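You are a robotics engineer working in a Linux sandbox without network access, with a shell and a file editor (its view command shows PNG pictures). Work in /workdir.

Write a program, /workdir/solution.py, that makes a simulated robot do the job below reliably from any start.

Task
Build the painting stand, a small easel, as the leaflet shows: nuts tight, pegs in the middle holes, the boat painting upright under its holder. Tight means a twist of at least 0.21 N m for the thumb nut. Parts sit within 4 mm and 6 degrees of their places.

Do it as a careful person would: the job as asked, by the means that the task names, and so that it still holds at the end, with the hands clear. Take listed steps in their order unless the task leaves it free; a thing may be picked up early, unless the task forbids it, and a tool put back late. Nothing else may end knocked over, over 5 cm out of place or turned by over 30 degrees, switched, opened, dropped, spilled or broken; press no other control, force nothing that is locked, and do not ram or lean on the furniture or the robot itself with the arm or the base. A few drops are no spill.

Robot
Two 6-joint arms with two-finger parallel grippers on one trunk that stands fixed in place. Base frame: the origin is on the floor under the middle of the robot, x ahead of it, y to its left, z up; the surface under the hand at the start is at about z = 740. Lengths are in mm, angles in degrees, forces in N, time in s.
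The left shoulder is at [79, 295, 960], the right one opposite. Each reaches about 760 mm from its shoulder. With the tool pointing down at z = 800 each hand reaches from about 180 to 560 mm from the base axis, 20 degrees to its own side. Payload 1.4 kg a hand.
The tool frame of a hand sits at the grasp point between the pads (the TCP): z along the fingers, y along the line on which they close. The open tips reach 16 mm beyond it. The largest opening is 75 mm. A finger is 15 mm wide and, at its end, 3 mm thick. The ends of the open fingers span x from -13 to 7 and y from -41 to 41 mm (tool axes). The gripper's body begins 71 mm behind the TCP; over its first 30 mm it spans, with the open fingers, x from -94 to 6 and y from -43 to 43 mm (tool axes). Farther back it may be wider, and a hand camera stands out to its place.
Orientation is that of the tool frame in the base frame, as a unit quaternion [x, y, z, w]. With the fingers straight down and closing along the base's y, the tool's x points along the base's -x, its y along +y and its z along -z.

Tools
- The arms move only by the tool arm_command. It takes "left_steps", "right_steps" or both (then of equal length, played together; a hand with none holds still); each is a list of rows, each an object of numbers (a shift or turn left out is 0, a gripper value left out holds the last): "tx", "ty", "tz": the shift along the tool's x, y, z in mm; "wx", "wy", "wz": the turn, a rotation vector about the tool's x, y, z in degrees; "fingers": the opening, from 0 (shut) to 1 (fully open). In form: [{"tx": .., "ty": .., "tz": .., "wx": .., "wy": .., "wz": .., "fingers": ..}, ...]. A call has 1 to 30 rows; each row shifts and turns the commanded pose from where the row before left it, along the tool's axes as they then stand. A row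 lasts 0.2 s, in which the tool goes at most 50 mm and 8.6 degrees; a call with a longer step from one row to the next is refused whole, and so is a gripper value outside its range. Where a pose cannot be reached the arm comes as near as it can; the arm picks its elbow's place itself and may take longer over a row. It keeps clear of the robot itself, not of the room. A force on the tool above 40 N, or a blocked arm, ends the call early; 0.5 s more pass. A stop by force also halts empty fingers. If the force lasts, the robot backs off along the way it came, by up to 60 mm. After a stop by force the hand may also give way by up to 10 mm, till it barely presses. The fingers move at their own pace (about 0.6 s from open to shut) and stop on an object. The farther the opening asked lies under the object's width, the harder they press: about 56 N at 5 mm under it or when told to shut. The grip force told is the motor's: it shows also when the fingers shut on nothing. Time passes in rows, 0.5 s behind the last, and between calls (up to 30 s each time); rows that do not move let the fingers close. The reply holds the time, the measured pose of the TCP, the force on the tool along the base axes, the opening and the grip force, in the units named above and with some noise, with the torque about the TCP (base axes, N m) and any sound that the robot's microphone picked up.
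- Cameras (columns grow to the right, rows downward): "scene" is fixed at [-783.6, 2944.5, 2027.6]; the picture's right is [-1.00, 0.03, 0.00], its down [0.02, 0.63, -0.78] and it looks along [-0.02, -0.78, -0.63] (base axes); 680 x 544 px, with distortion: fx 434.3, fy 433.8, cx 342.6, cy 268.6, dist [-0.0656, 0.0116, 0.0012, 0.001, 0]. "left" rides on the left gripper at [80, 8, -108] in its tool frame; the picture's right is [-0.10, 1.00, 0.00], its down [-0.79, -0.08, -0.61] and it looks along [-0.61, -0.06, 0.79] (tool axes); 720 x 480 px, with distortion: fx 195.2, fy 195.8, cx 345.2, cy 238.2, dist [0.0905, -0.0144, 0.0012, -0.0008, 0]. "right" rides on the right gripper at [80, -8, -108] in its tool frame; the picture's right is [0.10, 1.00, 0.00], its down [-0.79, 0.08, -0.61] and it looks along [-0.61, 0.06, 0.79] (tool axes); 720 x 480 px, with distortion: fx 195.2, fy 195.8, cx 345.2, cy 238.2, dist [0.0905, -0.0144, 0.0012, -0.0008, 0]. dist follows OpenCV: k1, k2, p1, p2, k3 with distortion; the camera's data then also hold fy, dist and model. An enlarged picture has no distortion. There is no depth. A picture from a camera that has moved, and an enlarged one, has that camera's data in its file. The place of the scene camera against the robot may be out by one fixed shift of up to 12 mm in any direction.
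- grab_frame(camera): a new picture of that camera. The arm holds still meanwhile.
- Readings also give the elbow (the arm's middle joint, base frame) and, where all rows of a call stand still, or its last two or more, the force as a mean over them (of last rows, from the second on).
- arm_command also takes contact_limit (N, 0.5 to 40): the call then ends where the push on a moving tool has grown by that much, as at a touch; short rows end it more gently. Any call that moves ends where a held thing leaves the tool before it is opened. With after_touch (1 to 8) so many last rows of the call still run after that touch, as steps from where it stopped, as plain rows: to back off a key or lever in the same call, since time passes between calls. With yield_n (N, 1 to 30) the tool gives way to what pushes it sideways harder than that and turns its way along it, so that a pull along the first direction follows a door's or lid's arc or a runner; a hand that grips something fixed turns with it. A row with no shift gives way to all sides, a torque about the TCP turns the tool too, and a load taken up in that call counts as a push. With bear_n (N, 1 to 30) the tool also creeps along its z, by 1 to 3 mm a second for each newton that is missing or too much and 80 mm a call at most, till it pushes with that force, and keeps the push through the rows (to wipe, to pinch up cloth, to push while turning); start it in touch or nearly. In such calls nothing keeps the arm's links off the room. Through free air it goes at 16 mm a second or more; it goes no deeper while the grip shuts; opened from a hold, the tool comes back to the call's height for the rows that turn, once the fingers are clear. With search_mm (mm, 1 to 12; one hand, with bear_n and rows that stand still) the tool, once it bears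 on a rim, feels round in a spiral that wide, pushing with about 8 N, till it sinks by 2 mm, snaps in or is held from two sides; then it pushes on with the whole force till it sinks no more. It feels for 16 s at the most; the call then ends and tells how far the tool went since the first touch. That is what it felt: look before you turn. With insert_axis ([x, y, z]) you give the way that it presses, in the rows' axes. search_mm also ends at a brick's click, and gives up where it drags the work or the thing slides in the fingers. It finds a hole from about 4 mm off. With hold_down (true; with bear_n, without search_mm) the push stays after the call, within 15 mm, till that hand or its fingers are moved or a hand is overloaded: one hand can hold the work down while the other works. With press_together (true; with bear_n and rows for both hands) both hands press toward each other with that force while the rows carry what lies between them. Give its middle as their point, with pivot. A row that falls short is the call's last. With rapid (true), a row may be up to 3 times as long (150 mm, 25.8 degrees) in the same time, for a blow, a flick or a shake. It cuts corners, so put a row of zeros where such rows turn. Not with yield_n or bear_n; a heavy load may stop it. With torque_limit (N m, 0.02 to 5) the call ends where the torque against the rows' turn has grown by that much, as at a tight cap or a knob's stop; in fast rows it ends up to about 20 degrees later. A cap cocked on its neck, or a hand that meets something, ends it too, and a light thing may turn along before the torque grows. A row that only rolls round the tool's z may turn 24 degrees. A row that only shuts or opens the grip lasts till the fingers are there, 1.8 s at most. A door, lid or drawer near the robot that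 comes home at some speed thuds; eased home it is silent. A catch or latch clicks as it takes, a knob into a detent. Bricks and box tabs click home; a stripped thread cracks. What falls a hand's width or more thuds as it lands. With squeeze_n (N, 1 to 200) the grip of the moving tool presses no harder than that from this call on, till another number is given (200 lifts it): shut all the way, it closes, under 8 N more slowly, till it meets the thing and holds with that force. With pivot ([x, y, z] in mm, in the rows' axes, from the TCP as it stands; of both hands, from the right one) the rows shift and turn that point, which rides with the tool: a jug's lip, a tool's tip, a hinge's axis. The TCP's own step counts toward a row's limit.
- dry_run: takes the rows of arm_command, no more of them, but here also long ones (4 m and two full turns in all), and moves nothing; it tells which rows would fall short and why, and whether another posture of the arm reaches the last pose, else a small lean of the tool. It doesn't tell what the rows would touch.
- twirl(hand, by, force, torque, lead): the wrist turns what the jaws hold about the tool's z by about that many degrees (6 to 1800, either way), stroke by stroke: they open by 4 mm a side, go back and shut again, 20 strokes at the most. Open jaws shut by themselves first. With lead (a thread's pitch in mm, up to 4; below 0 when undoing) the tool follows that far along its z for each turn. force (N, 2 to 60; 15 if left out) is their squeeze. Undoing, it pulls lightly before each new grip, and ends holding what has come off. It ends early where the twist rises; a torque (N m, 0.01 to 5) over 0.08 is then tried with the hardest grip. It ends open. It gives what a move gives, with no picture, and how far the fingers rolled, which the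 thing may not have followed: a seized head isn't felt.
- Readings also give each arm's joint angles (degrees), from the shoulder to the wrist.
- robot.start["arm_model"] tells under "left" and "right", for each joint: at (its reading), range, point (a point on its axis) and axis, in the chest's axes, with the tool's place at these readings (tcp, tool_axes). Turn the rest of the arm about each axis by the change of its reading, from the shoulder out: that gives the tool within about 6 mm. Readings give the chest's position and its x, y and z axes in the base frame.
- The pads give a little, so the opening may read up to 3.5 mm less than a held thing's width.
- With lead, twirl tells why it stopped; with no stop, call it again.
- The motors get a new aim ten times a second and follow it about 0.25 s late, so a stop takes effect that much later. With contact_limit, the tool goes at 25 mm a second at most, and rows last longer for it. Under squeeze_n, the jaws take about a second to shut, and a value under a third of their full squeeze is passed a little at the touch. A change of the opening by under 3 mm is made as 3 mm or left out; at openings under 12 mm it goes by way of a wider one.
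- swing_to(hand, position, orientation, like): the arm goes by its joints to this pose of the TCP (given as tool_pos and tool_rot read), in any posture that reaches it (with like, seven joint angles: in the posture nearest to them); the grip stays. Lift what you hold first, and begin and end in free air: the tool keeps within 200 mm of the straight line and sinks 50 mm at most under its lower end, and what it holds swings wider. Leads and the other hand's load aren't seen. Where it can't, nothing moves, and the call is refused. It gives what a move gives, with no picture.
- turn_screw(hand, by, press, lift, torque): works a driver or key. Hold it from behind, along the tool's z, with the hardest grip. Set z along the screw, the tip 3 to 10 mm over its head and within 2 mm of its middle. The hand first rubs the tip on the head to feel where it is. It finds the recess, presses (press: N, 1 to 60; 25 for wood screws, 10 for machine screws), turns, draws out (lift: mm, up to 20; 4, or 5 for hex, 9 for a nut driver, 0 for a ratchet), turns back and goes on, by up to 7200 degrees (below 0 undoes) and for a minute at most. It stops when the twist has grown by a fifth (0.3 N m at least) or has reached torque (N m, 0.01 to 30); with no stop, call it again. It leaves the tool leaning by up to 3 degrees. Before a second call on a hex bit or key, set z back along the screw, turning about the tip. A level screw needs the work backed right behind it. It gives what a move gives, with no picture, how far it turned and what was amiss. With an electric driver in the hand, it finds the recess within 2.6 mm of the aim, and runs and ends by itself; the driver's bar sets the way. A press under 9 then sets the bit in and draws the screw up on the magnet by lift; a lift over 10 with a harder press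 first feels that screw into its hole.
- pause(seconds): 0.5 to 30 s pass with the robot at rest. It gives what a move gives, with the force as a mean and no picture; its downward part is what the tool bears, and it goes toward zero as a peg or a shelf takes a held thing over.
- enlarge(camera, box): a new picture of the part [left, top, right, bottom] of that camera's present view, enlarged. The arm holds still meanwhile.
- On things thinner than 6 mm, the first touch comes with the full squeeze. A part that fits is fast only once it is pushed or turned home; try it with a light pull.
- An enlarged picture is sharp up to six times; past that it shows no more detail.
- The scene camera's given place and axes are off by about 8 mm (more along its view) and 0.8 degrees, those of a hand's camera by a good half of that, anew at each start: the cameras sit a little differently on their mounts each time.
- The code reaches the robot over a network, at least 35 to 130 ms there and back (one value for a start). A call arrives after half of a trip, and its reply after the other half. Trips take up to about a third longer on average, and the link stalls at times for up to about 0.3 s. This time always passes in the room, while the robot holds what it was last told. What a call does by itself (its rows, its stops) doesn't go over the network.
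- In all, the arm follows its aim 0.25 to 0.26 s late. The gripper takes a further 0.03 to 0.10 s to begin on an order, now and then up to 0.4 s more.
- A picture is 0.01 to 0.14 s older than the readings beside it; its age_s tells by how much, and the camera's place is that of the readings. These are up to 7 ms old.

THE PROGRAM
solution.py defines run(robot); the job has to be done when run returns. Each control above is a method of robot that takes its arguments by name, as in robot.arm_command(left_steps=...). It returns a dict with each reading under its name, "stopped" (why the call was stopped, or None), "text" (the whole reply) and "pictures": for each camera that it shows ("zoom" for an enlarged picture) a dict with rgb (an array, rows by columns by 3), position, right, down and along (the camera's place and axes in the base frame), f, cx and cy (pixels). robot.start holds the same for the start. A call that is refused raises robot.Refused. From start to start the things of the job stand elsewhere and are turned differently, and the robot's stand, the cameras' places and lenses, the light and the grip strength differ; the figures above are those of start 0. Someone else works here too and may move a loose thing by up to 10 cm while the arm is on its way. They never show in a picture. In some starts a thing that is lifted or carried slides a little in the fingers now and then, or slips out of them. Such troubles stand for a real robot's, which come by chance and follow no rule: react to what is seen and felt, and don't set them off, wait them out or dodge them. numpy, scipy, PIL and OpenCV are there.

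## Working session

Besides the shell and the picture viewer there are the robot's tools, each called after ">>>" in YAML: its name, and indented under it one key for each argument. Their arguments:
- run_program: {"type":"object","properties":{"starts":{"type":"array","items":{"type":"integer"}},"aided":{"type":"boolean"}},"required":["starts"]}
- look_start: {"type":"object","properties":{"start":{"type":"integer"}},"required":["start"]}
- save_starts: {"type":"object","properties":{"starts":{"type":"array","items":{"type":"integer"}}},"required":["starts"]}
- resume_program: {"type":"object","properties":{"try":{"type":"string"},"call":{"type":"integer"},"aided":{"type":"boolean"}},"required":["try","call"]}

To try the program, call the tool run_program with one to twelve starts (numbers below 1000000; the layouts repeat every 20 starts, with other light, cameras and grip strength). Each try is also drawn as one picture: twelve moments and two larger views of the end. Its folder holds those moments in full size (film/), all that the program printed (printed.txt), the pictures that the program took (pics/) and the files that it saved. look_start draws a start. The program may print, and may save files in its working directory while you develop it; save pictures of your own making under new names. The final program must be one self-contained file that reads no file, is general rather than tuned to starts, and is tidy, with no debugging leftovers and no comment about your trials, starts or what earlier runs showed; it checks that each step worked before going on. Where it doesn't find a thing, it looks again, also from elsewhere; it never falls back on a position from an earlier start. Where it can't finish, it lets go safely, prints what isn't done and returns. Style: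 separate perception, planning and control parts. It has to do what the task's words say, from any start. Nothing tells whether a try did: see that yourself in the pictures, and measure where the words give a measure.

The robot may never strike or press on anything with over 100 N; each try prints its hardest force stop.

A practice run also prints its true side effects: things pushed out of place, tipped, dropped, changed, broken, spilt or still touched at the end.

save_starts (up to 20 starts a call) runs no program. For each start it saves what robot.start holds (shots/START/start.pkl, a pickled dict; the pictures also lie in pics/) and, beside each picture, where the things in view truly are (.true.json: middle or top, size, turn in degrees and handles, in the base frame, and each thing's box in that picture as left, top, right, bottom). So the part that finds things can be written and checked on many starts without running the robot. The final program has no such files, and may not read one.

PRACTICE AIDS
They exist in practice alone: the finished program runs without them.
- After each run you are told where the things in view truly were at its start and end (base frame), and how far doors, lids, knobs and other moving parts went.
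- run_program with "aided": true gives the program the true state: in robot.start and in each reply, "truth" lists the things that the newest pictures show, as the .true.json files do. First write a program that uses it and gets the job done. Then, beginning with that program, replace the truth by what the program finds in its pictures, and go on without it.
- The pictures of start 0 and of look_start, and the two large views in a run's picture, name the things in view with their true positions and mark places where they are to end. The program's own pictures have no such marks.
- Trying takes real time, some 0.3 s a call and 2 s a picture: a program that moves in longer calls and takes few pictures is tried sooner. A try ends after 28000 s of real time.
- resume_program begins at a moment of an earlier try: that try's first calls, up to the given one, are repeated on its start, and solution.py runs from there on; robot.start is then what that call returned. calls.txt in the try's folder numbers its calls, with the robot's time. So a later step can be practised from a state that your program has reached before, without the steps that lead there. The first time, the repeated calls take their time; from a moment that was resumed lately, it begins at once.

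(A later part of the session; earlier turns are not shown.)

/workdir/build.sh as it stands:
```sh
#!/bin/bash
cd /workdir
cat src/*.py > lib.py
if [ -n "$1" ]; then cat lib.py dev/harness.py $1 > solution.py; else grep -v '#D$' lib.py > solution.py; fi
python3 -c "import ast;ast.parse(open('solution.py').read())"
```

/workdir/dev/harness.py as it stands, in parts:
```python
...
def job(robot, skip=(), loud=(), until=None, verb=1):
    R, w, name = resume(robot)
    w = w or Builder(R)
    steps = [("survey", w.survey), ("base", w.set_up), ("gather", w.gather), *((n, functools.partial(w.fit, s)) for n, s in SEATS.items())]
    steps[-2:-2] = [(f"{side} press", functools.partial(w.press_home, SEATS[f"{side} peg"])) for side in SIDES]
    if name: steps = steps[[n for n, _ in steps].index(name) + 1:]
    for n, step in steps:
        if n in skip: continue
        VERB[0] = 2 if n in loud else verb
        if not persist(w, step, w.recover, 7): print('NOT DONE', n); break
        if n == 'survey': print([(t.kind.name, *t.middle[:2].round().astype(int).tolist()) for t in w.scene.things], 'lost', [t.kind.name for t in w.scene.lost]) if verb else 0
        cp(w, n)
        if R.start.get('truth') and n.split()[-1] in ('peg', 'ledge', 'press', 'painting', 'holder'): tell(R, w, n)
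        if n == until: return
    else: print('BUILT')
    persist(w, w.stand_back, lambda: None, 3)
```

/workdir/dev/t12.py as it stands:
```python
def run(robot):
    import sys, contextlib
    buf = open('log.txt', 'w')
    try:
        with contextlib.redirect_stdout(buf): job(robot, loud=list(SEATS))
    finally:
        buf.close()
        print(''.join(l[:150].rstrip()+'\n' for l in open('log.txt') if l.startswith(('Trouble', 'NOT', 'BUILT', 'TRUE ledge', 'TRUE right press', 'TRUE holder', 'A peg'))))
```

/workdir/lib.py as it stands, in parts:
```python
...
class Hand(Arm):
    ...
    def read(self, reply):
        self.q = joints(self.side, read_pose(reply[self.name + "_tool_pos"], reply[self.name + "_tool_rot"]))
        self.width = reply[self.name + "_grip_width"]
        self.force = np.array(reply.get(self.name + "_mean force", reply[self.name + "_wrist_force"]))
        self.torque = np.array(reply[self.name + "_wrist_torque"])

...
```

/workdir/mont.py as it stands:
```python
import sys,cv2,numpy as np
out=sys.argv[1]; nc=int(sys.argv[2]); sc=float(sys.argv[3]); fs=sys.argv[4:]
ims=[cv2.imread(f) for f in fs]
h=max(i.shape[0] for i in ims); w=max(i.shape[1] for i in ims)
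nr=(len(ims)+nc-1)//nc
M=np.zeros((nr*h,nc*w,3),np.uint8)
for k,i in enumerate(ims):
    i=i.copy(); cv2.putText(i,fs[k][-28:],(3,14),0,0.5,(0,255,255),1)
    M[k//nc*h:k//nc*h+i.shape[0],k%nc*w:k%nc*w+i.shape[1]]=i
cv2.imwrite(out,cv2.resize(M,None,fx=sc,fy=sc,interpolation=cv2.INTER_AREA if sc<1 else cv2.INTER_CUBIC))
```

>>> run_program:
  starts: [135,35,55,76]

```text
start 135: the program ran to its end; ended at 132 s after 72 calls; force stops 0; side effects: none; picture: runs/058_start135/film.png
truly, at the start (base frame, mm): easel base middle [352.0, 33.0, 775.0], turned 88.0 degrees; easel upright middle [271.0, 366.0, 749.0], turned 1.0 degrees; ledge peg middle [324.0, -203.0, 758.0], turned -53.0 degrees; easel upright middle [334.0, 305.0, 749.0], turned 3.0 degrees; ledge peg middle [360.0, -252.0, 758.0], turned -53.0 degrees; easel mast middle [214.0, 351.0, 746.0], turned -2.0 degrees; cross rail middle [422.0, 318.0, 747.0], turned 92.0 degrees; canvas ledge middle [521.0, 259.0, 755.0], turned -91.0 degrees; canvas holder middle [389.0, -344.0, 751.0], turned -17.0 degrees; boat painting middle [469.0, -229.0, 836.0], turned -84.0 degrees; thumb nut middle [175.0, -61.0, 747.0], turned -11.0 degrees; thumb nut middle [304.0, -324.0, 747.0], turned 98.0 degrees; peg rest middle [339.0, -230.0, 749.0], turned -53.0 degrees; slotted rest middle [469.0, -229.0, 755.0], turned -84.0 degrees
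truly, at the end (base frame, mm): easel base middle [318.0, 30.0, 775.0], turned -90.0 degrees; easel upright middle [271.0, 366.0, 749.0], turned 1.0 degrees; ledge peg middle [324.0, -203.0, 758.0], turned -53.0 degrees; easel upright middle [334.0, 305.0, 749.0], turned 3.0 degrees; ledge peg middle [360.0, -252.0, 758.0], turned -53.0 degrees; easel mast middle [214.0, 351.0, 746.0], turned -2.0 degrees; cross rail middle [422.0, 318.0, 747.0], turned 92.0 degrees; canvas ledge middle [521.0, 259.0, 755.0], turned -91.0 degrees; canvas holder middle [389.0, -344.0, 751.0], turned -17.0 degrees; boat painting middle [469.0, -229.0, 836.0], turned -84.0 degrees; thumb nut middle [175.0, -61.0, 747.0], turned -11.0 degrees; thumb nut middle [304.0, -324.0, 747.0], turned 98.0 degrees; peg rest middle [339.0, -230.0, 749.0], turned -53.0 degrees; slotted rest middle [469.0, -229.0, 755.0], turned -84.0 degrees
[30] take base left m=13.2 last=False at [369.  33. 791.] z=[  1.  -2. -10.] w=40.4 skew=0
PINCH left want [369.3  32.6 791.7] bel [369.3  32.4 789.2] read [366.5  37.4 788.6] aim [367.1  36.9 789.7] 39.9
[49] take base right m=13.1 last=True at [429. -10. 791.] z=[ -0.   1. -10.] w=40.4 skew=0
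PINCH right want [429.6  -8.7 791.9] bel [429.8  -8.9 791. ] read [421.    0.8 791.4] aim [419.7   2.5 791. ] 39.9

start 35: the program ran to its end; ended at 166 s after 93 calls; force stops 0; side effects: none; picture: runs/058_start35/film.png
truly, at the start (base frame, mm): easel base middle [352.0, 33.0, 775.0], turned 88.0 degrees; easel upright middle [271.0, 366.0, 749.0], turned 1.0 degrees; ledge peg middle [324.0, -203.0, 758.0], turned -53.0 degrees; easel upright middle [334.0, 305.0, 749.0], turned 3.0 degrees; ledge peg middle [360.0, -252.0, 758.0], turned -53.0 degrees; easel mast middle [214.0, 351.0, 746.0], turned -2.0 degrees; cross rail middle [422.0, 318.0, 747.0], turned 92.0 degrees; canvas ledge middle [521.0, 259.0, 755.0], turned -91.0 degrees; canvas holder middle [389.0, -344.0, 751.0], turned -17.0 degrees; boat painting middle [469.0, -229.0, 836.0], turned -84.0 degrees; thumb nut middle [175.0, -61.0, 747.0], turned -11.0 degrees; thumb nut middle [304.0, -324.0, 747.0], turned 98.0 degrees; peg rest middle [339.0, -230.0, 749.0], turned -53.0 degrees; slotted rest middle [469.0, -229.0, 755.0], turned -84.0 degrees; leaflet middle [718.0, 384.0, 873.0], turned -80.0 degrees
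truly, at the end (base frame, mm): easel base middle [320.0, 28.0, 775.0], turned -90.0 degrees; easel upright middle [271.0, 366.0, 749.0], turned 1.0 degrees; ledge peg middle [324.0, -203.0, 758.0], turned -53.0 degrees; easel upright middle [334.0, 305.0, 749.0], turned 3.0 degrees; ledge peg middle [360.0, -252.0, 758.0], turned -53.0 degrees; easel mast middle [214.0, 351.0, 746.0], turned -2.0 degrees; cross rail middle [422.0, 318.0, 747.0], turned 92.0 degrees; canvas ledge middle [521.0, 259.0, 755.0], turned -91.0 degrees; canvas holder middle [389.0, -344.0, 751.0], turned -17.0 degrees; boat painting middle [469.0, -229.0, 836.0], turned -84.0 degrees; thumb nut middle [501.0, 457.0, 747.0], turned -11.0 degrees; thumb nut middle [304.0, -324.0, 747.0], turned 98.0 degrees; leaflet middle [718.0, 384.0, 873.0], turned -80.0 degrees; peg rest middle [339.0, -230.0, 749.0], turned -53.0 degrees; slotted rest middle [469.0, -229.0, 755.0], turned -84.0 degrees
[30] take base left m=13.1 last=False at [369.  62. 791.] z=[  1.  -2. -10.] w=40.4 skew=0
PINCH left want [369.2  59.5 791.6] bel [368.6  59.7 790.4] read [366.7  62.3 791.9] aim [366.1  60.3 790.5] 40.0
[48] take base right m=13.1 last=True at [428. -11. 791.] z=[  0.   1. -10.] w=40.4 skew=0
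PINCH right want [428.9  -9.2 792.1] bel [428.4  -9.1 790.9] read [420.8  -2.5 791.7] aim [420.   -0.8 793.9] 39.8
[69] take nut left m=10.4 last=False at [179. -58. 762.] z=[ -0.  -0. -10.] w=28.0 skew=0
PINCH no left hand would fall short: row 1 (row 1: the arm would meet the robot's body; short by 19.0 mm and 1.0 degrees; no clear posture reaches the last pos
PINCH no left hand would fall short: row 1 (row 1: the arm would meet the robot's body; short by 10.0 mm and 0.0 degrees; no clear posture reaches the last pos
PINCH left want [178.9 -57.5 762. ] bel [180.7 -57.6 760.8] read [179.6 -54.3 765.7] aim [176.6 -53.6 763.8] 26.8

start 55: the program ran to its end; ended at 120 s after 69 calls; force stops 0; side effects: none; picture: runs/058_start55/film.png
truly, at the start (base frame, mm): easel base middle [352.0, 33.0, 775.0], turned 88.0 degrees; easel upright middle [271.0, 366.0, 749.0], turned 1.0 degrees; ledge peg middle [324.0, -203.0, 758.0], turned -53.0 degrees; easel upright middle [334.0, 305.0, 749.0], turned 3.0 degrees; ledge peg middle [360.0, -252.0, 758.0], turned -53.0 degrees; easel mast middle [214.0, 351.0, 746.0], turned -2.0 degrees; cross rail middle [422.0, 318.0, 747.0], turned 92.0 degrees; canvas ledge middle [521.0, 259.0, 755.0], turned -91.0 degrees; canvas holder middle [389.0, -344.0, 751.0], turned -17.0 degrees; boat painting middle [469.0, -229.0, 836.0], turned -84.0 degrees; thumb nut middle [175.0, -61.0, 747.0], turned -11.0 degrees; thumb nut middle [304.0, -324.0, 747.0], turned 98.0 degrees; peg rest middle [339.0, -230.0, 749.0], turned -53.0 degrees; slotted rest middle [469.0, -229.0, 755.0], turned -84.0 degrees
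truly, at the end (base frame, mm): easel base middle [337.0, 45.0, 775.0], turned -97.0 degrees; easel upright middle [271.0, 366.0, 749.0], turned 1.0 degrees; ledge peg middle [324.0, -203.0, 758.0], turned -53.0 degrees; easel upright middle [334.0, 305.0, 749.0], turned 3.0 degrees; ledge peg middle [360.0, -252.0, 758.0], turned -53.0 degrees; easel mast middle [214.0, 351.0, 746.0], turned -2.0 degrees; cross rail middle [422.0, 318.0, 747.0], turned 92.0 degrees; canvas ledge middle [521.0, 259.0, 755.0], turned -91.0 degrees; canvas holder middle [389.0, -344.0, 751.0], turned -17.0 degrees; boat painting middle [469.0, -229.0, 836.0], turned -84.0 degrees; thumb nut middle [245.0, -139.0, 747.0], turned -21.0 degrees; thumb nut middle [304.0, -324.0, 747.0], turned 98.0 degrees; peg rest middle [339.0, -230.0, 749.0], turned -53.0 degrees; slotted rest middle [469.0, -229.0, 755.0], turned -84.0 degrees
[30] take base left m=11.3 last=True at [365.  11. 791.] z=[  1.   2. -10.] w=40.4 skew=0
PINCH left want [366.1   8.8 791.8] bel [366.8   9.7 790.7] read [366.7  13.9 793.6] aim [366.3  14.  792.6] 40.0
[50] take nut left m=9.0 last=False at [179. -58. 762.] z=[ -1.  -0. -10.] w=28.0 skew=0
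PINCH left want [178.6 -58.1 762.1] bel [178.2 -58.3 761.2] read [177.8 -53.8 763.8] aim [175.1 -48.4 758.9] 26.6

start 76: the program ran to its end; ended at 131 s after 71 calls; force stops 0; side effects: none; picture: runs/058_start76/film.png
truly, at the start (base frame, mm): easel base middle [521.0, 18.0, 775.0], turned 98.0 degrees; easel upright middle [293.0, 393.0, 749.0], turned -3.0 degrees; ledge peg middle [322.0, -169.0, 758.0], turned -76.0 degrees; easel upright middle [352.0, 384.0, 749.0], turned 0.0 degrees; ledge peg middle [337.0, -228.0, 758.0], turned -76.0 degrees; easel mast middle [202.0, 425.0, 746.0], turned 8.0 degrees; cross rail middle [333.0, 27.0, 747.0], turned -100.0 degrees; canvas ledge middle [435.0, 386.0, 755.0], turned -76.0 degrees; canvas holder middle [205.0, -350.0, 751.0], turned -82.0 degrees; boat painting middle [485.0, -233.0, 836.0], turned -106.0 degrees; thumb nut middle [214.0, 37.0, 747.0], turned -164.0 degrees; thumb nut middle [288.0, -391.0, 747.0], turned 102.0 degrees; peg rest middle [325.0, -200.0, 749.0], turned -76.0 degrees; slotted rest middle [485.0, -233.0, 755.0], turned -106.0 degrees
truly, at the end (base frame, mm): easel base middle [369.0, 51.0, 775.0], turned -103.0 degrees; easel upright middle [293.0, 393.0, 749.0], turned -3.0 degrees; ledge peg middle [322.0, -169.0, 758.0], turned -76.0 degrees; easel upright middle [352.0, 384.0, 749.0], turned 0.0 degrees; ledge peg middle [337.0, -228.0, 758.0], turned -76.0 degrees; easel mast middle [202.0, 425.0, 746.0], turned 8.0 degrees; cross rail middle [410.0, -438.0, 747.0], turned -149.0 degrees; canvas ledge middle [435.0, 386.0, 755.0], turned -76.0 degrees; canvas holder middle [205.0, -350.0, 751.0], turned -82.0 degrees; boat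 painting middle [485.0, -233.0, 836.0], turned -106.0 degrees; thumb nut middle [214.0, 37.0, 747.0], turned -164.0 degrees; thumb nut middle [288.0, -391.0, 747.0], turned 102.0 degrees; peg rest middle [325.0, -200.0, 749.0], turned -76.0 degrees; slotted rest middle [485.0, -233.0, 755.0], turned -106.0 degrees; figure thigh middle [350.0, -780.0, 777.0], turned -90.0 degrees
[30] take rail right m=11.6 last=False at [331.   5. 762.] z=[  0.   0. -10.] w=24.0 skew=0
PINCH right want [330.5   5.4 762.4] bel [331.    5.8 762.9] read [324.7  36.6 764.6] aim [322.5  37.2 761.6] 22.9
[49] take base left m=10.1 last=True at [533. -28. 790.] z=[ 2. -3. -9.] w=40.4 skew=0
PINCH left want [533.1 -27.1 790.8] bel [532.8 -28.5 791.8] read [536.8  -9.5 797.3] aim [536.7  -8.7 794.3] 40.0
```

```bash
cd /workdir; sed -i 's/persist(w, step, w.recover, 7)/persist(w, step, w.recover, 10)/' dev/harness.py; ./build.sh dev/t12.py; rm -rf runs/03[0-9]_* runs/040_*; df -h /workdir | tail -1
```

```text
/dev/vda        252G   17G   65G  21% /
```

>>> run_program:
  starts: [127,135,122,124,125,136,139,120]

```text
start 127: the program ran to its end; ended at 2395 s after 1249 calls; force stops 0; side effects: none; picture: runs/059_start127/film.png
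truly, at the start (base frame, mm): easel base middle [308.0, -38.0, 775.0], turned 78.0 degrees; easel upright middle [275.0, 268.0, 749.0], turned -3.0 degrees; ledge peg middle [318.0, -265.0, 758.0], turned -74.0 degrees; easel upright middle [361.0, 325.0, 749.0], turned 8.0 degrees; ledge peg middle [335.0, -324.0, 758.0], turned -74.0 degrees; easel mast middle [220.0, 314.0, 746.0], turned 0.0 degrees; cross rail middle [523.0, 155.0, 747.0], turned -81.0 degrees; canvas ledge middle [429.0, 284.0, 755.0], turned -90.0 degrees; canvas holder middle [409.0, -427.0, 751.0], turned -64.0 degrees; boat painting middle [548.0, -203.0, 836.0], turned -118.0 degrees; thumb nut middle [232.0, -259.0, 747.0], turned -56.0 degrees; thumb nut middle [256.0, -399.0, 747.0], turned -107.0 degrees; peg rest middle [323.0, -296.0, 749.0], turned -74.0 degrees; slotted rest middle [548.0, -203.0, 755.0], turned -118.0 degrees
truly, at the end (base frame, mm): easel base middle [334.0, -22.0, 775.0], turned -106.0 degrees; easel upright middle [361.0, 75.0, 871.0], turned 74.0 degrees; ledge peg middle [274.0, -109.0, 844.0], turned -112.0 degrees; easel upright middle [307.0, -118.0, 871.0], turned 74.0 degrees; ledge peg middle [328.0, 84.0, 844.0], turned -130.0 degrees; easel mast middle [341.0, -24.0, 920.0], turned -106.0 degrees; cross rail middle [346.0, -25.0, 962.0], turned -106.0 degrees; canvas ledge middle [301.0, -12.0, 857.0], turned -106.0 degrees; canvas holder middle [347.0, -25.0, 1042.0], turned -107.0 degrees; boat painting middle [324.0, -17.0, 950.0], turned -107.0 degrees; thumb nut middle [375.0, 71.0, 976.0], turned -2.0 degrees; thumb nut middle [321.0, -122.0, 976.0], turned -125.0 degrees; peg rest middle [313.0, -298.0, 749.0], turned -70.0 degrees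; slotted rest middle [545.0, -202.0, 755.0], turned -118.0 degrees
Trouble: the rail does not sit in its place
Trouble: the nut has slipped out of the fingers
Trouble: the ledge does not sit in its place
Trouble: the base is not to be found
Trouble: the base is not to be found
Trouble: the base is not to be found
BUILT

start 135: the program ran to its end; ended at 2115 s after 1240 calls; force stops 0; side effects: none; picture: runs/059_start135/film.png
truly, at the start (base frame, mm): easel base middle [352.0, 33.0, 775.0], turned 88.0 degrees; easel upright middle [271.0, 366.0, 749.0], turned 1.0 degrees; ledge peg middle [324.0, -203.0, 758.0], turned -53.0 degrees; easel upright middle [334.0, 305.0, 749.0], turned 3.0 degrees; ledge peg middle [360.0, -252.0, 758.0], turned -53.0 degrees; easel mast middle [214.0, 351.0, 746.0], turned -2.0 degrees; cross rail middle [422.0, 318.0, 747.0], turned 92.0 degrees; canvas ledge middle [521.0, 259.0, 755.0], turned -91.0 degrees; canvas holder middle [389.0, -344.0, 751.0], turned -17.0 degrees; boat painting middle [469.0, -229.0, 836.0], turned -84.0 degrees; thumb nut middle [175.0, -61.0, 747.0], turned -11.0 degrees; thumb nut middle [304.0, -324.0, 747.0], turned 98.0 degrees; peg rest middle [339.0, -230.0, 749.0], turned -53.0 degrees; slotted rest middle [469.0, -229.0, 755.0], turned -84.0 degrees
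truly, at the end (base frame, mm): easel base middle [337.0, 25.0, 775.0], turned -86.0 degrees; easel upright middle [331.0, 125.0, 871.0], turned 94.0 degrees; ledge peg middle [310.0, -76.0, 844.0], turned -91.0 degrees; easel upright middle [343.0, -74.0, 871.0], turned 93.0 degrees; ledge peg middle [297.0, 123.0, 844.0], turned -85.0 degrees; easel mast middle [345.0, 26.0, 920.0], turned -86.0 degrees; cross rail middle [351.0, 27.0, 962.0], turned -86.0 degrees; canvas ledge middle [303.0, 25.0, 857.0], turned -87.0 degrees; canvas holder middle [352.0, 27.0, 1042.0], turned -86.0 degrees; boat painting middle [327.0, 26.0, 950.0], turned -87.0 degrees; thumb nut middle [346.0, 126.0, 976.0], turned 12.0 degrees; thumb nut middle [358.0, -73.0, 976.0], turned -147.0 degrees; peg rest middle [339.0, -231.0, 749.0], turned -52.0 degrees; slotted rest middle [468.0, -229.0, 755.0], turned -84.0 degrees
Trouble: the upright and its place cannot be seen together
Trouble: the rail will not go in
BUILT

start 122: the program ran to its end; ended at 2562 s after 1671 calls; force stops 0; side effects: none; picture: runs/059_start122/film.png
truly, at the start (base frame, mm): easel base middle [462.0, 46.0, 775.0], turned -179.0 degrees; easel upright middle [394.0, 341.0, 749.0], turned -1.0 degrees; ledge peg middle [526.0, -182.0, 758.0], turned -87.0 degrees; easel upright middle [450.0, 346.0, 749.0], turned -3.0 degrees; ledge peg middle [530.0, -243.0, 758.0], turned -87.0 degrees; easel mast middle [298.0, 368.0, 746.0], turned 4.0 degrees; cross rail middle [502.0, 365.0, 747.0], turned -92.0 degrees; canvas ledge middle [565.0, 344.0, 755.0], turned -93.0 degrees; canvas holder middle [332.0, -215.0, 751.0], turned -122.0 degrees; boat painting middle [656.0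, -262.0, 836.0], turned -90.0 degrees; thumb nut middle [675.0, -31.0, 747.0], turned 89.0 degrees; thumb nut middle [394.0, -343.0, 747.0], turned -104.0 degrees; peg rest middle [524.0, -213.0, 749.0], turned -87.0 degrees
truly, at the end (base frame, mm): easel base middle [334.0, 7.0, 775.0], turned -97.0 degrees; easel upright middle [347.0, 106.0, 872.0], turned 83.0 degrees; ledge peg middle [313.0, 110.0, 844.0], turned -103.0 degrees; easel upright middle [321.0, -92.0, 871.0], turned 82.0 degrees; ledge peg middle [287.0, -88.0, 844.0], turned -103.0 degrees; easel mast middle [341.0, 6.0, 920.0], turned 82.0 degrees; cross rail middle [347.0, 5.0, 962.0], turned 82.0 degrees; canvas ledge middle [299.0, 12.0, 857.0], turned -98.0 degrees; canvas holder middle [348.0, 4.0, 1042.0], turned -98.0 degrees; boat painting middle [325.0, 8.0, 950.0], turned -97.0 degrees; thumb nut middle [361.0, 104.0, 976.0], turned -18.0 degrees; thumb nut middle [335.0, -94.0, 976.0], turned -175.0 degrees; peg rest middle [523.0, -214.0, 749.0], turned -85.0 degrees
Trouble: the painting will not go in
Trouble: the painting will not go in
Trouble: the painting will not go in
BUILT

start 124: the program ran to its end; ended at 1839 s after 970 calls; force stops 0; side effects: none; picture: runs/059_start124/film.png
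truly, at the start (base frame, mm): easel base middle [406.0, 44.0, 775.0], turned 98.0 degrees; easel upright middle [278.0, 350.0, 749.0], turned 1.0 degrees; ledge peg middle [298.0, -162.0, 758.0], turned -87.0 degrees; easel upright middle [323.0, 343.0, 749.0], turned 2.0 degrees; ledge peg middle [301.0, -223.0, 758.0], turned -87.0 degrees; easel mast middle [204.0, 387.0, 746.0], turned 3.0 degrees; cross rail middle [375.0, 340.0, 747.0], turned -92.0 degrees; canvas ledge middle [460.0, 343.0, 755.0], turned -93.0 degrees; canvas holder middle [256.0, -371.0, 751.0], turned 89.0 degrees; boat painting middle [498.0, -240.0, 836.0], turned -101.0 degrees; thumb nut middle [218.0, 152.0, 747.0], turned -11.0 degrees; thumb nut middle [401.0, -287.0, 747.0], turned -65.0 degrees; peg rest middle [295.0, -192.0, 749.0], turned -87.0 degrees; slotted rest middle [498.0, -240.0, 755.0], turned -101.0 degrees; leaflet middle [690.0, 331.0, 873.0], turned -81.0 degrees
truly, at the end (base frame, mm): easel base middle [482.0, 120.0, 775.0], turned -105.0 degrees; easel upright middle [456.0, 24.0, 871.0], turned 75.0 degrees; ledge peg middle [475.0, 225.0, 844.0], turned -91.0 degrees; easel upright middle [508.0, 216.0, 871.0], turned 75.0 degrees; ledge peg middle [423.0, 33.0, 844.0], turned -118.0 degrees; easel mast middle [490.0, 118.0, 920.0], turned -105.0 degrees; cross rail middle [495.0, 116.0, 962.0], turned -105.0 degrees; canvas ledge middle [450.0, 129.0, 857.0], turned -105.0 degrees; canvas holder middle [496.0, 116.0, 1042.0], turned -105.0 degrees; boat painting middle [474.0, 123.0, 950.0], turned -105.0 degrees; thumb nut middle [522.0, 212.0, 976.0], turned 61.0 degrees; thumb nut middle [470.0, 20.0, 976.0], turned -39.0 degrees; peg rest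 middle [290.0, -190.0, 749.0], turned -86.0 degrees; slotted rest middle [498.0, -240.0, 755.0], turned -100.0 degrees
Trouble: the holder is not where it was
BUILT

start 125: the program ran to its end; ended at 1748 s after 1015 calls; force stops 0; side effects: none; picture: runs/059_start125/film.png
truly, at the start (base frame, mm): easel base middle [450.0, 92.0, 775.0], turned 89.0 degrees; easel upright middle [340.0, 406.0, 749.0], turned -4.0 degrees; ledge peg middle [414.0, -82.0, 758.0], turned -109.0 degrees; easel upright middle [408.0, 398.0, 749.0], turned 1.0 degrees; ledge peg middle [394.0, -140.0, 758.0], turned -109.0 degrees; easel mast middle [255.0, 369.0, 746.0], turned -8.0 degrees; cross rail middle [449.0, 398.0, 747.0], turned -90.0 degrees; canvas ledge middle [506.0, 411.0, 755.0], turned -88.0 degrees; canvas holder middle [463.0, -238.0, 751.0], turned 114.0 degrees; boat painting middle [639.0, -92.0, 836.0], turned -88.0 degrees; thumb nut middle [668.0, 8.0, 747.0], turned -147.0 degrees; thumb nut middle [256.0, -282.0, 747.0], turned 136.0 degrees; peg rest middle [400.0, -109.0, 749.0], turned -109.0 degrees
truly, at the end (base frame, mm): easel base middle [385.0, 132.0, 775.0], turned -93.0 degrees; easel upright middle [389.0, 232.0, 871.0], turned 87.0 degrees; ledge peg middle [355.0, 233.0, 844.0], turned -80.0 degrees; easel upright middle [380.0, 32.0, 871.0], turned 87.0 degrees; ledge peg middle [346.0, 33.0, 844.0], turned -98.0 degrees; easel mast middle [392.0, 131.0, 920.0], turned -92.0 degrees; cross rail middle [398.0, 131.0, 962.0], turned 87.0 degrees; canvas ledge middle [349.0, 134.0, 857.0], turned -92.0 degrees; canvas holder middle [399.0, 131.0, 1042.0], turned -92.0 degrees; boat painting middle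 [376.0, 132.0, 950.0], turned -93.0 degrees; thumb nut middle [395.0, 31.0, 976.0], turned -157.0 degrees; thumb nut middle [404.0, 231.0, 976.0], turned -169.0 degrees; peg rest middle [399.0, -109.0, 749.0], turned -110.0 degrees
BUILT

start 136: the program ran to its end; ended at 1776 s after 967 calls; force stops 0; side effects: none; picture: runs/059_start136/film.png
truly, at the start (base frame, mm): easel base middle [521.0, 18.0, 775.0], turned 98.0 degrees; easel upright middle [293.0, 393.0, 749.0], turned -3.0 degrees; ledge peg middle [322.0, -169.0, 758.0], turned -76.0 degrees; easel upright middle [352.0, 384.0, 749.0], turned 0.0 degrees; ledge peg middle [337.0, -228.0, 758.0], turned -76.0 degrees; easel mast middle [202.0, 425.0, 746.0], turned 8.0 degrees; cross rail middle [333.0, 27.0, 747.0], turned -100.0 degrees; canvas ledge middle [435.0, 386.0, 755.0], turned -76.0 degrees; canvas holder middle [205.0, -350.0, 751.0], turned -82.0 degrees; boat painting middle [485.0, -233.0, 836.0], turned -106.0 degrees; thumb nut middle [214.0, 37.0, 747.0], turned -164.0 degrees; thumb nut middle [288.0, -391.0, 747.0], turned 102.0 degrees; peg rest middle [325.0, -200.0, 749.0], turned -76.0 degrees; slotted rest middle [485.0, -233.0, 755.0], turned -106.0 degrees
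truly, at the end (base frame, mm): easel base middle [354.0, 54.0, 775.0], turned -102.0 degrees; easel upright middle [375.0, 152.0, 871.0], turned 78.0 degrees; ledge peg middle [299.0, -37.0, 844.0], turned -108.0 degrees; easel upright middle [332.0, -43.0, 871.0], turned 78.0 degrees; ledge peg middle [341.0, 160.0, 844.0], turned -115.0 degrees; easel mast middle [361.0, 52.0, 920.0], turned -102.0 degrees; cross rail middle [367.0, 51.0, 962.0], turned -102.0 degrees; canvas ledge middle [319.0, 62.0, 857.0], turned -102.0 degrees; canvas holder middle [368.0, 51.0, 1042.0], turned -102.0 degrees; boat painting middle [345.0, 57.0, 950.0], turned -103.0 degrees; thumb nut middle [389.0, 149.0, 976.0], turned -114.0 degrees; thumb nut middle [347.0, -47.0, 976.0], turned 99.0 degrees; peg rest middle [326.0, -202.0, 749.0], turned -75.0 degrees; slotted rest middle [482.0, -233.0, 755.0], turned -106.0 degrees; figure thigh middle [350.0, -780.0, 777.0], turned -90.0 degrees
BUILT

start 139: the program ran to its end; ended at 1590 s after 542 calls; force stops 0; side effects: none; picture: runs/059_start139/film.png
truly, at the start (base frame, mm): easel base middle [352.0, 45.0, 775.0], turned -175.0 degrees; easel upright middle [285.0, 331.0, 749.0], turned -3.0 degrees; ledge peg middle [406.0, -136.0, 758.0], turned -98.0 degrees; easel upright middle [339.0, 318.0, 749.0], turned 1.0 degrees; ledge peg middle [397.0, -197.0, 758.0], turned -98.0 degrees; easel mast middle [206.0, 361.0, 746.0], turned 5.0 degrees; cross rail middle [393.0, 340.0, 747.0], turned -86.0 degrees; canvas ledge middle [468.0, 358.0, 755.0], turned 85.0 degrees; canvas holder middle [321.0, -346.0, 751.0], turned 35.0 degrees; boat painting middle [514.0, -240.0, 836.0],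 turned -128.0 degrees; thumb nut middle [197.0, -152.0, 747.0], turned -93.0 degrees; thumb nut middle [427.0, -404.0, 747.0], turned -77.0 degrees; peg rest middle [397.0, -166.0, 749.0], turned -98.0 degrees; leaflet middle [644.0, 290.0, 873.0], turned -82.0 degrees; slotted rest middle [514.0, -240.0, 755.0], turned -128.0 degrees
truly, at the end (base frame, mm): easel base middle [322.0, 57.0, 775.0], turned -97.0 degrees; easel upright middle [334.0, 156.0, 871.0], turned 83.0 degrees; ledge peg middle [406.0, -136.0, 758.0], turned -98.0 degrees; easel upright middle [311.0, -43.0, 871.0], turned 83.0 degrees; ledge peg middle [397.0, -197.0, 758.0], turned -98.0 degrees; easel mast middle [206.0, 361.0, 746.0], turned 5.0 degrees; cross rail middle [415.0, 199.0, 769.0], turned -105.0 degrees; canvas ledge middle [467.0, 358.0, 755.0], turned 85.0 degrees; canvas holder middle [321.0, -346.0, 751.0], turned 35.0 degrees; boat painting middle [514.0, -240.0, 836.0], turned -128.0 degrees; thumb nut middle [197.0, -152.0, 747.0], turned -93.0 degrees; thumb nut middle [427.0, -404.0, 747.0], turned -77.0 degrees; peg rest middle [397.0, -166.0, 749.0], turned -98.0 degrees; slotted rest middle [514.0, -240.0, 755.0], turned -128.0 degrees; leaflet middle [644.0, 290.0, 873.0], turned -82.0 degrees
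Trouble: the base is not where it was
Trouble: the rail does not show on the easel
Trouble: the rail does not show on the easel
Trouble: the rail does not show on the easel
Trouble: the rail does not show on the easel
Trouble: the grip on the rail is amiss
Trouble: the rail is not where it was
Trouble: no grasp brings the rail to its place
Trouble: no grasp brings the rail to its place
Trouble: no grasp brings the rail to its place
Trouble: no grasp brings the rail to its place
NOT DONE rail

start 120: the program ran to its end; ended at 1704 s after 991 calls; force stops 0; side effects: none; picture: runs/059_start120/film.png
truly, at the start (base frame, mm): easel base middle [449.0, 26.0, 775.0], turned 176.0 degrees; easel upright middle [367.0, 372.0, 749.0], turned -14.0 degrees; ledge peg middle [440.0, -197.0, 758.0], turned -88.0 degrees; easel upright middle [450.0, 296.0, 749.0], turned 4.0 degrees; ledge peg middle [442.0, -258.0, 758.0], turned -88.0 degrees; easel mast middle [298.0, 348.0, 746.0], turned 0.0 degrees; cross rail middle [516.0, 345.0, 747.0], turned -83.0 degrees; canvas ledge middle [589.0, 315.0, 755.0], turned -88.0 degrees; canvas holder middle [311.0, -219.0, 751.0], turned -168.0 degrees; boat painting middle [652.0, -179.0, 836.0], turned -101.0 degrees; thumb nut middle [276.0, -151.0, 747.0], turned -84.0 degrees; thumb nut middle [669.0, -296.0, 747.0], turned -91.0 degrees; peg rest middle [437.0, -228.0, 749.0], turned -88.0 degrees
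truly, at the end (base frame, mm): easel base middle [343.0, 29.0, 775.0], turned -98.0 degrees; easel upright middle [328.0, -70.0, 871.0], turned 82.0 degrees; ledge peg middle [295.0, -65.0, 844.0], turned -111.0 degrees; easel upright middle [357.0, 127.0, 871.0], turned 81.0 degrees; ledge peg middle [323.0, 133.0, 844.0], turned -111.0 degrees; easel mast middle [350.0, 27.0, 920.0], turned -98.0 degrees; cross rail middle [356.0, 27.0, 962.0], turned -98.0 degrees; canvas ledge middle [308.0, 35.0, 857.0], turned -98.0 degrees; canvas holder middle [356.0, 27.0, 1043.0], turned -99.0 degrees; boat painting middle [334.0, 31.0, 950.0], turned -99.0 degrees; thumb nut middle [371.0, 125.0, 976.0], turned -68.0 degrees; thumb nut middle [343.0, -72.0, 976.0], turned -74.0 degrees; peg rest middle [437.0, -229.0, 749.0], turned -88.0 degrees
Trouble: the ledge is not where it was
BUILT
```

```bash
cd /workdir/runs; awk '/CP right upright/{f=1} f' 059_start139/log.txt | grep -v '^    \[' | cut -c1-175 | head -70
```

```text
CP right upright call=197 t=336
[197] take rail left m=8.1 last=True at [398. 303. 761.] z=[ 0. -5. -9.] w=24.0 skew=0
  s34 l rail 0.49/134 [ 1.4 -0.2 -1.3 -0.   0.   0.5] x1 
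  s35 l rail* 0.17/96 [ 3.2  3.8  0.7 -0.  -2.1  3. ] rail* 0.15/87 [ 0.9  0.   5.1 -0.  -4.3 -0.4] x-1 NO
  width 23.4
  s36 l rail* 0.16/87 [ 0.2  4.2  6.2  0.2 -2.2  3.5] rail* 0.21/78 [ 10.5  -1.3  25.7  -0.1 -10.7   0.1] x-1 NO
  s37 l base 0.65/135 [-0.1  0.3  0.1  0.3 -0.1 -0.1] rail* 0.15/84 [ 3.7  4.4 -0.3  0.  -1.6  3.6] rail* 0.19/87 [ 8.   4.4 -7.8  0.1  7.6  3.6] x0 NO
  s38 r base 0.56/522 [ 1.6  1.   2.3 -0.2 -0.2  0. ] rail* 0.29/139 [10.5 -1.3  2.7  0.9 -0.6  0.1] rail* 0.29/140 [11.  -0.7  2.9  0.9 -0.5 -0.3] x2 NO
  s39 r base 0.50/240 [ 0.8  1.7 -1.5 -0.1 -0.3  0.5] rail* 0.30/179 [ 5.2 -1.1  0.6 -0.6 -0.  -0.4] rail* 0.33/167 [10.1 -2.1  0.9 -0.5 -0.1 -0.8] x9 NO
  s40 r base 0.58/657 [ 1.7  0.4 -0.3 -0.2  0.  -0.1] rail* 0.15/90 [ 1.6 -1.2  2.7  0.3 -2.4  0.2] rail* 0.20/72 [17.6  0.8  5.4  0.4  0.  -0.1] x6 NO
  s41 r base 0.48/389 [-0.7  1.1 -0.6 -0.1  0.1 -0.1] rail* 0.13/44 [ 0.3  0.1  1.5 -0.  -0.6 -0.1] rail* 0.64/42 [ 4.3  1.4  1.6  0.2 -0.6 -1.5] x7 
  s42 l rail* 0.13/74 [ 2.6 -1.1  0.9 -0.   2.7 -0.2] rail* 0.19/77 [  7.2  -1.1  26.4   0.4 -13.1  -0.6] x-1 NO
  s43 l base 0.61/167 [-2.3 -1.4 -1.1  0.1 -0.1 -0.2] rail* 0.14/74 [ 3.1 -0.   1.5 -0.1  3.2  0.4] rail* 0.25/109 [  5.8  -0.9  27.1   0.8 -14.7  -0.3] x1 NO
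  s44 r base 0.52/209 [ 2.5  1.4  0.1 -0.1  0.1  1.3] rail* 0.36/153 [ 1.5  0.4  4.7 -0.3 -6.2  0.2] rail* 0.20/170 [12.2  2.1  5.2  0.2 -0.5  1.8] x7 NO
  s45 r base 0.51/556 [-0.9 -2.7  2.3  0.2 -0.3 -1. ] rail* 0.16/157 [ 2.5  0.2 -0.1 -0.2  1.   0.1] rail* 0.16/156 [ 2.6  0.2 -0.1 -0.2  1.1 -0. ] x32 NO
  s46 r base 0.58/566 [ 1.4 -1.9  0.5 -0.3  0.1 -0.1] rail* 0.21/71 [-2.6 -0.6  3.7 -0.1 -1.9 -0.5] rail* 0.22/70 [-2.6 -0.   4.4 -0.  -2.1 -0.3] x6 NO
  pushed 2.3 
  s47 l base 0.63/195 [-2.3 -0.3 -1.1 -0.2 -0.  -0.1] rail 0.17/117 [-0.6  6.  -0.4 -0.2 -0.7 -0.1] rail 0.36/99 [  6.    4.2 -19.1   0.3  -1.   -0.1] x2 NO
  s48 r base 0.52/399 [ 0.9  0.4  2.1 -0.4 -0.1 -0.7] rail 0.03/187 [ 1.8  1.4 -0.7 -0.3  0.1  1.1] rail 0.18/113 [  4.6 -11.9 -13.4   1.   -0.3  -1.3] x4 NO
  s49 r base 0.53/610 [ 1.  -0.8 -2.9  0.4  0.  -0.1] rail 0.08/190 [ 0.   1.5 -3.6 -0.8 -0.5 -0.3] rail 0.09/187 [ 0.   6.2 -4.5  0.5 -1.1 -0.7] x14 NO
  s50 r base 0.60/635 [ 0.6  1.3 -0.7 -0.2  0.3  0.1] rail 0.10/173 [ 5.5 -2.6 -0.   0.8 -0.5  0.7] rail 0.13/192 [ 1.   0.9  3.1 -0.7 -1.6  3.1] x9 NO
hunt rail False
  s51 l base 0.64/196 [-1.4 -0.3 -0.4  0.3 -0.   0.3] rail 0.14/106 [-1.2 -3.  -2.7  0.2 -0.3 -0.2] rail 0.22/126 [ -4.8   4.3 -17.    1.1   2.5  -0.2] x1 NO
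Trouble: the rail does not show on the easel
  s52 l base 0.53/758 [-1.1 -0.5  0.   0.1  0.  -0.1] x0 
[263] search rail[338.  56. 961.]
  s53 l base 0.60/191 [ 2.2 -0.1  0.1  0.  -0.1 -0. ] rail 0.12/93 [ 0.7  0.3 -0.8  0.1 -0.1  1.8] rail 0.38/106 [  2.7   4.3 -16.3   1.    0.4  -0. ] x1 NO
  s54 r base 0.51/365 [-0.4  0.1  0.8 -0.3  0.1  0. ] rail 0.06/196 [ 3.2  4.1  1.4  0.1 -1.1  2.8] rail 0.11/179 [  0.7  -2.6 -13.8  -1.3  -0.4  -2. ] x1 NO
  s55 r base 0.40/233 [-1.3  2.3 -1.5 -0.1 -0.2  0.2] rail 0.11/163 [ 0.2 -1.1 -1.3 -1.   0.1 -1.8] rail 0.11/163 [ 0.5 -2.1 -1.2 -0.9  0.1 -2.2] x13 NO
  s56 r base 0.52/581 [ 0.5  0.1  0.5 -0.1  0.1 -0.2] rail 0.07/279 [-7.1  1.7 -5.1 -0.4  1.  -1.6] rail 0.12/284 [-12.    4.9  -4.3   0.8   2.6  -1.6] x1 NO
hunt rail False
  s57 l base 0.61/188 [ 0.4 -1.3 -0.5  0.2 -0.1  0. ] rail 0.09/95 [ 0.9  0.6 -1.2  0.2 -1.3  1.6] rail 0.39/107 [  2.8   4.5 -16.8   1.2   0.9  -0. ] x1 NO
Trouble: the rail does not show on the easel
  s58 l base 0.52/768 [-0.3 -0.4 -0.2  0.1  0.1 -0.1] x0 
[328] search rail[338.  59. 960.]
  s59 l base 0.62/189 [0.6 0.5 0.  0.  0.  0.1] rail 0.29/108 [  3.9   4.9 -10.5   0.4  -3.3   0.2] rail 0.38/105 [  4.1   4.7 -16.1   0.3  -0.1   0.2] x0 NO
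  s60 r base 0.53/396 [-0.9 -0.1  1.6 -0.3 -0.1 -0.3] rail 0.07/170 [-3.2 -3.4 -6.5  0.4  3.5 -2.5] rail 0.12/176 [ -2.5  -4.2 -13.6  -1.4  -0.2  -1.2] x1 NO
  s61 r base 0.31/235 [-0.1  0.9 -1.6  0.1 -0.1 -0.2] base 0.50/217 [-1.5  2.3 -2.2  0.1  0.1  0.5] rail 0.11/169 [ 1.3 -0.2 -1.4 -0.2  0.2  0.1] rail 0.12/157 [ 0.3 -3.5 -2. 
  s62 r base 0.51/642 [ 2.7 -1.1  0.9  0.   0.1 -0.3] rail 0.08/245 [ 1.4  0.1  0.7 -0.5  0.3 -0.9] rail 0.15/228 [  3.6  -0.8 -15.   -1.7  -1.9   2.6] x10 NO
hunt rail False
  s63 l base 0.61/189 [ 1.1 -2.   0.3  0.1  0.  -0. ] rail 0.14/124 [-2.   4.8 -7.1  0.3 -0.7 -0.4] rail 0.35/108 [  4.4   4.6 -16.2   1.   -0.7   0.2] x1 NO
Trouble: the rail does not show on the easel
  s64 l base 0.53/767 [-1.2  0.1 -0.   0.  -0.2 -0. ] x0 
[392] search rail[337.  57. 960.]
  s65 l base 0.61/184 [ 1.5 -0.6 -0.3 -0.  -0.1  0. ] rail 0.28/109 [  3.1   5.9 -10.7   0.6  -3.1   0.1] rail 0.36/107 [  3.3   5.8 -16.3   0.8  -0.1   0. ] x1 NO
  s66 r base 0.47/309 [-0.3  0.2 -0.1 -0.1  0.   0.2] rail 0.05/194 [ 1.2  2.2  4.   0.2 -1.4  1. ] rail 0.08/184 [ -0.8  -1.8 -11.4  -1.5   1.6  -0.8] x0 NO
  s67 r base 0.42/240 [-2.   0.4 -0.2 -0.1 -0.   0.2] rail 0.14/159 [-0.2  0.4 -2.4  0.2  0.5 -2.6] rail 0.14/158 [ 0.4 -1.5 -2.3  0.3  0.4 -3.2] x6 NO
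  s68 r base 0.52/580 [ 0.6  2.1  0.8  0.1  0.2 -0.4] rail 0.05/263 [-1.7  0.2 -0.7  0.2 -0.1  0.1] rail 0.13/285 [-10.8   3.9  -7.7  -1.5   1.1  -2.3] x10 NO
hunt rail False
  s69 l base 0.62/188 [ 0.5 -0.3 -0.2  0.2 -0.  -0.1] rail 0.28/112 [  3.5   5.4 -11.3   0.6  -2.7   0.1] rail 0.32/112 [ -5.2   5.2 -17.2   0.7   0.    0.1] x0 NO
Trouble: the rail does not show on the easel
  s70 l base 0.53/766 [-0.9 -0.1  0.1 -0.  -0.   0. ] x0 
[456] search rail[339.  58. 960.]
  s71 l rail 0.55/139 [ -0.4  -1.5 -12.9  22.   -0.2   1.9] x18 
[489] take rail left m=7.4 last=True at [394. 625. 767.] z=[ 0.  4. -9.] w=14.0 skew=0
  s72 l rail 0.43/94 [ 1.5  1.8 -5.6  0.2  0.1  0.9] x5 
Trouble: the grip on the rail is amiss
  s73 l base 0.53/769 [ 1.1 -0.6  0.1  0.1  0.  -0.2] x0 
[504] take rail left m=3.4 last=True at [395. 630. 766.] z=[ 0.  4. -9.] w=14.0 skew=0
  s74 l rail 0.26/188 [ 1.3  0.1 -0.9  0.  -0.   0.2] rail 0.26/190 [ 1.3  0.1 -0.9 -0.  -0.   0.2] x-1 NO
Trouble: the rail is not where it was
  s75 l base 0.53/767 [-0.3  0.4 -0.2  0.   0.   0. ] x0 
[511] search rail[441. 632. 762.]
  s76 l rail 0.31/48 [ 2.3 -1.4 -0.4  0.  -0.1  0.1] rail 0.31/53 [10.8 -1.3 -0.4 -0.2 -0.2  0.1] x-1 NO
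  s77 l rail 0.77/29 [-0.4  0.3 11.8 -0.7 -0.5  0. ] x10 
[524] drag rail[448. 329. 752.]
Trouble: no grasp brings the rail to its place
  s78 l base 0.52/770 [ 0.  -0.1  0.2  0.   0.1 -0. ] x0 
[529] drag rail[448. 329. 752.]
Trouble: no grasp brings the rail to its place
```

```bash
cd /workdir/runs; grep -v '^    \[' 059_start124/log.txt | cut -c1-175 | awk '/CP left upright/{exit} 1' | head -50
```

```text
[('base', 405, 40), ('leaflet', 690, 329), ('painting', 496, -242), ('painting rest', 495, -242), ('mast', 201, 383), ('upright', 320, 340), ('upright', 275, 346), ('rail', 37
CP survey call=30 t=56
[30] take base left m=12.2 last=True at [420.  18. 791.] z=[  1.   2. -10.] w=40.4 skew=0
  s1 l base 0.61/656 [-1.2  1.   1.9 -0.3 -0.5 -0. ] x3 
  s2 l base* 0.59/532 [ 2.4  0.4  0.8  0.4  0.1 -0.1] x1 
  width 39.9
  s3 l base* 0.64/513 [ 0.2 -0.6 -4.1 -0.4  3.  -0.6] x3 
  s4 l base 0.65/640 [-0.5  1.4 -0.   0.2  0.   0.2] x0 
  colours 0.56
CP base call=51 t=92
CP gather call=52 t=94
[52] take upright left m=8.3 last=True at [321. 332. 761.] z=[-0.  3. -9.] w=24.0 skew=0
  s5 l upright 0.56/184 [ 1.8 -0.4 -0.5 -0.4 -0.2  0. ] x1 
  colours 0.71
  s6 l upright* 0.63/121 [ 0.1  0.8 -1.6 -0.6  0.2  0. ] x0 
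  width 23.3
  s7 l upright* 0.41/125 [ 0.   2.1  0.2 -1.3  0.   0.3] x1 
  s8 l base 0.71/126 [-0.6 -3.  -1.2 -0.3  0.4 -0.1] upright* 0.53/125 [-0.  -0.6 -0.2  0.6  0.   0.3] x3 
  s9 r base 0.69/372 [-3.2  5.2  0.7  0.3  0.4  0.3] upright* 0.49/189 [-4.1 -0.4  2.6  1.6 -0.4  0.6] x12 
  s10 r base 0.48/471 [ 1.3  2.   0.8  0.2 -0.3 -0.3] upright* 0.42/76 [-0.6  1.  -0.3  0.6  0.1  0.3] x7 
  s11 l upright* 0.38/91 [ 0.4  3.  -0.5 -2.3  0.3  0. ] x2 
  s12 l base 0.67/139 [-0.2 -2.2  1.1  0.6  0.  -0. ] upright* 0.44/75 [ 0.  -0.2 -0.1 -0.6  0.2 -0. ] x2 
  pushed 0.1 
  s13 l base 0.48/217 [-1.6  2.3 -1.4 -0.3  0.1  0.3] upright 0.49/92 [-0.9  3.2  0.1 -0.3  0.1 -0.1] x3 
result upright [0.3 1.1 1.1] [ 0.5  0.  -0.2]
```

```bash
cd /workdir; R=runs/059_start139; python3 mont.py v/a.png 3 0.6 $R/s{34,35,36,38,39,47}.jpg
```

```text
(no output)
```

View /workdir/v/a.png

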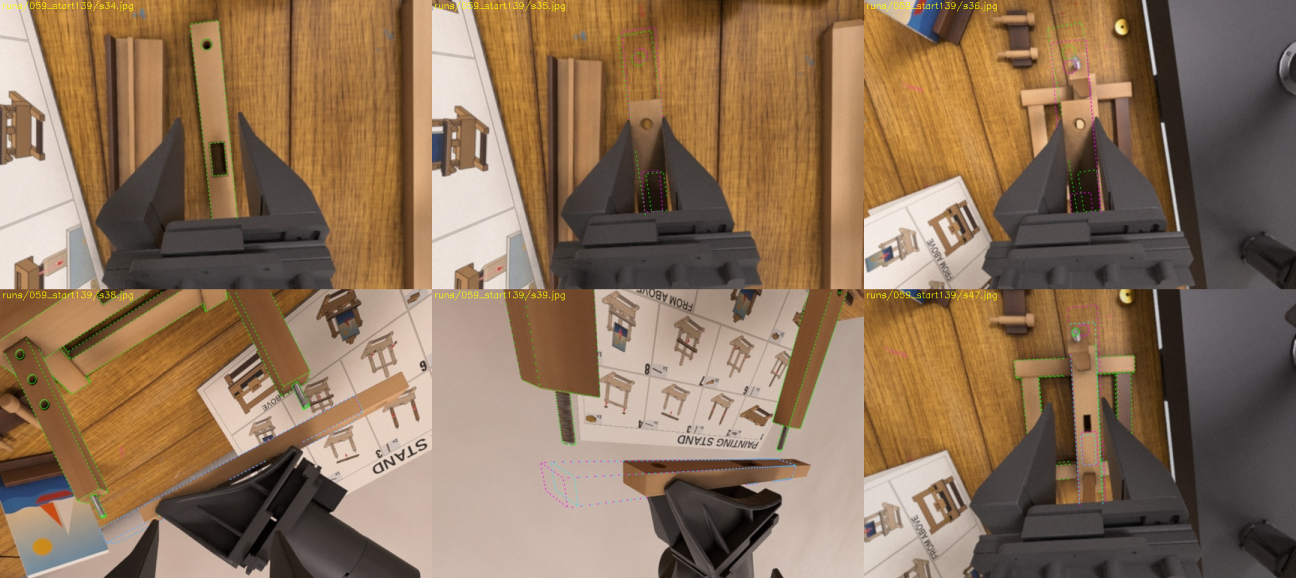

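```bash
cd /workdir/runs; python3 - <<'E'
import glob,re,collections
st=collections.defaultdict(list)
for f in sorted(glob.glob('04[4-9]_*/log.txt')+glob.glob('059_*/log.txt')):
    L=open(f).read().split('\n')
    for i,l in enumerate(L):
        if l.startswith('  width'):
            p=L[i-1]
            m=re.findall(r'(\w+)\* ([\d.]+)/(\d+)',p)
            if m: st[m[0][0]].append((max(float(x[1]) for x in m),int(m[0][2]),p.endswith('NO'),f[:-8],p.split()[0]))
for k,v in st.items():
    v.sort()
    print(k,len(v),'NO:',sum(x[2] for x in v),'median',v[len(v)//2][0],[f'{a}/{b} {d[:3]}_{d[9:]}:{e}' for a,b,c,d,e in v if c][:9])
E
```

```text
base 49 NO: 0 median 0.66 []
nut 116 NO: 2 median 0.81 ['0.0/0 046_75:s85', '0.0/0 059_135:s9']
upright 121 NO: 0 median 0.72 []
rail 52 NO: 3 median 0.51 ['0.17/96 059_139:s35', '0.23/177 044_42:s65', '0.29/156 046_72:s93']
mast 49 NO: 0 median 0.83 []
peg 88 NO: 0 median 0.57 []
ledge 45 NO: 0 median 0.54 []
painting 55 NO: 0 median 0.74 []
holder 53 NO: 2 median 0.6 ['0.34/214 046_68:s219', '0.34/216 045_68:s158']
```

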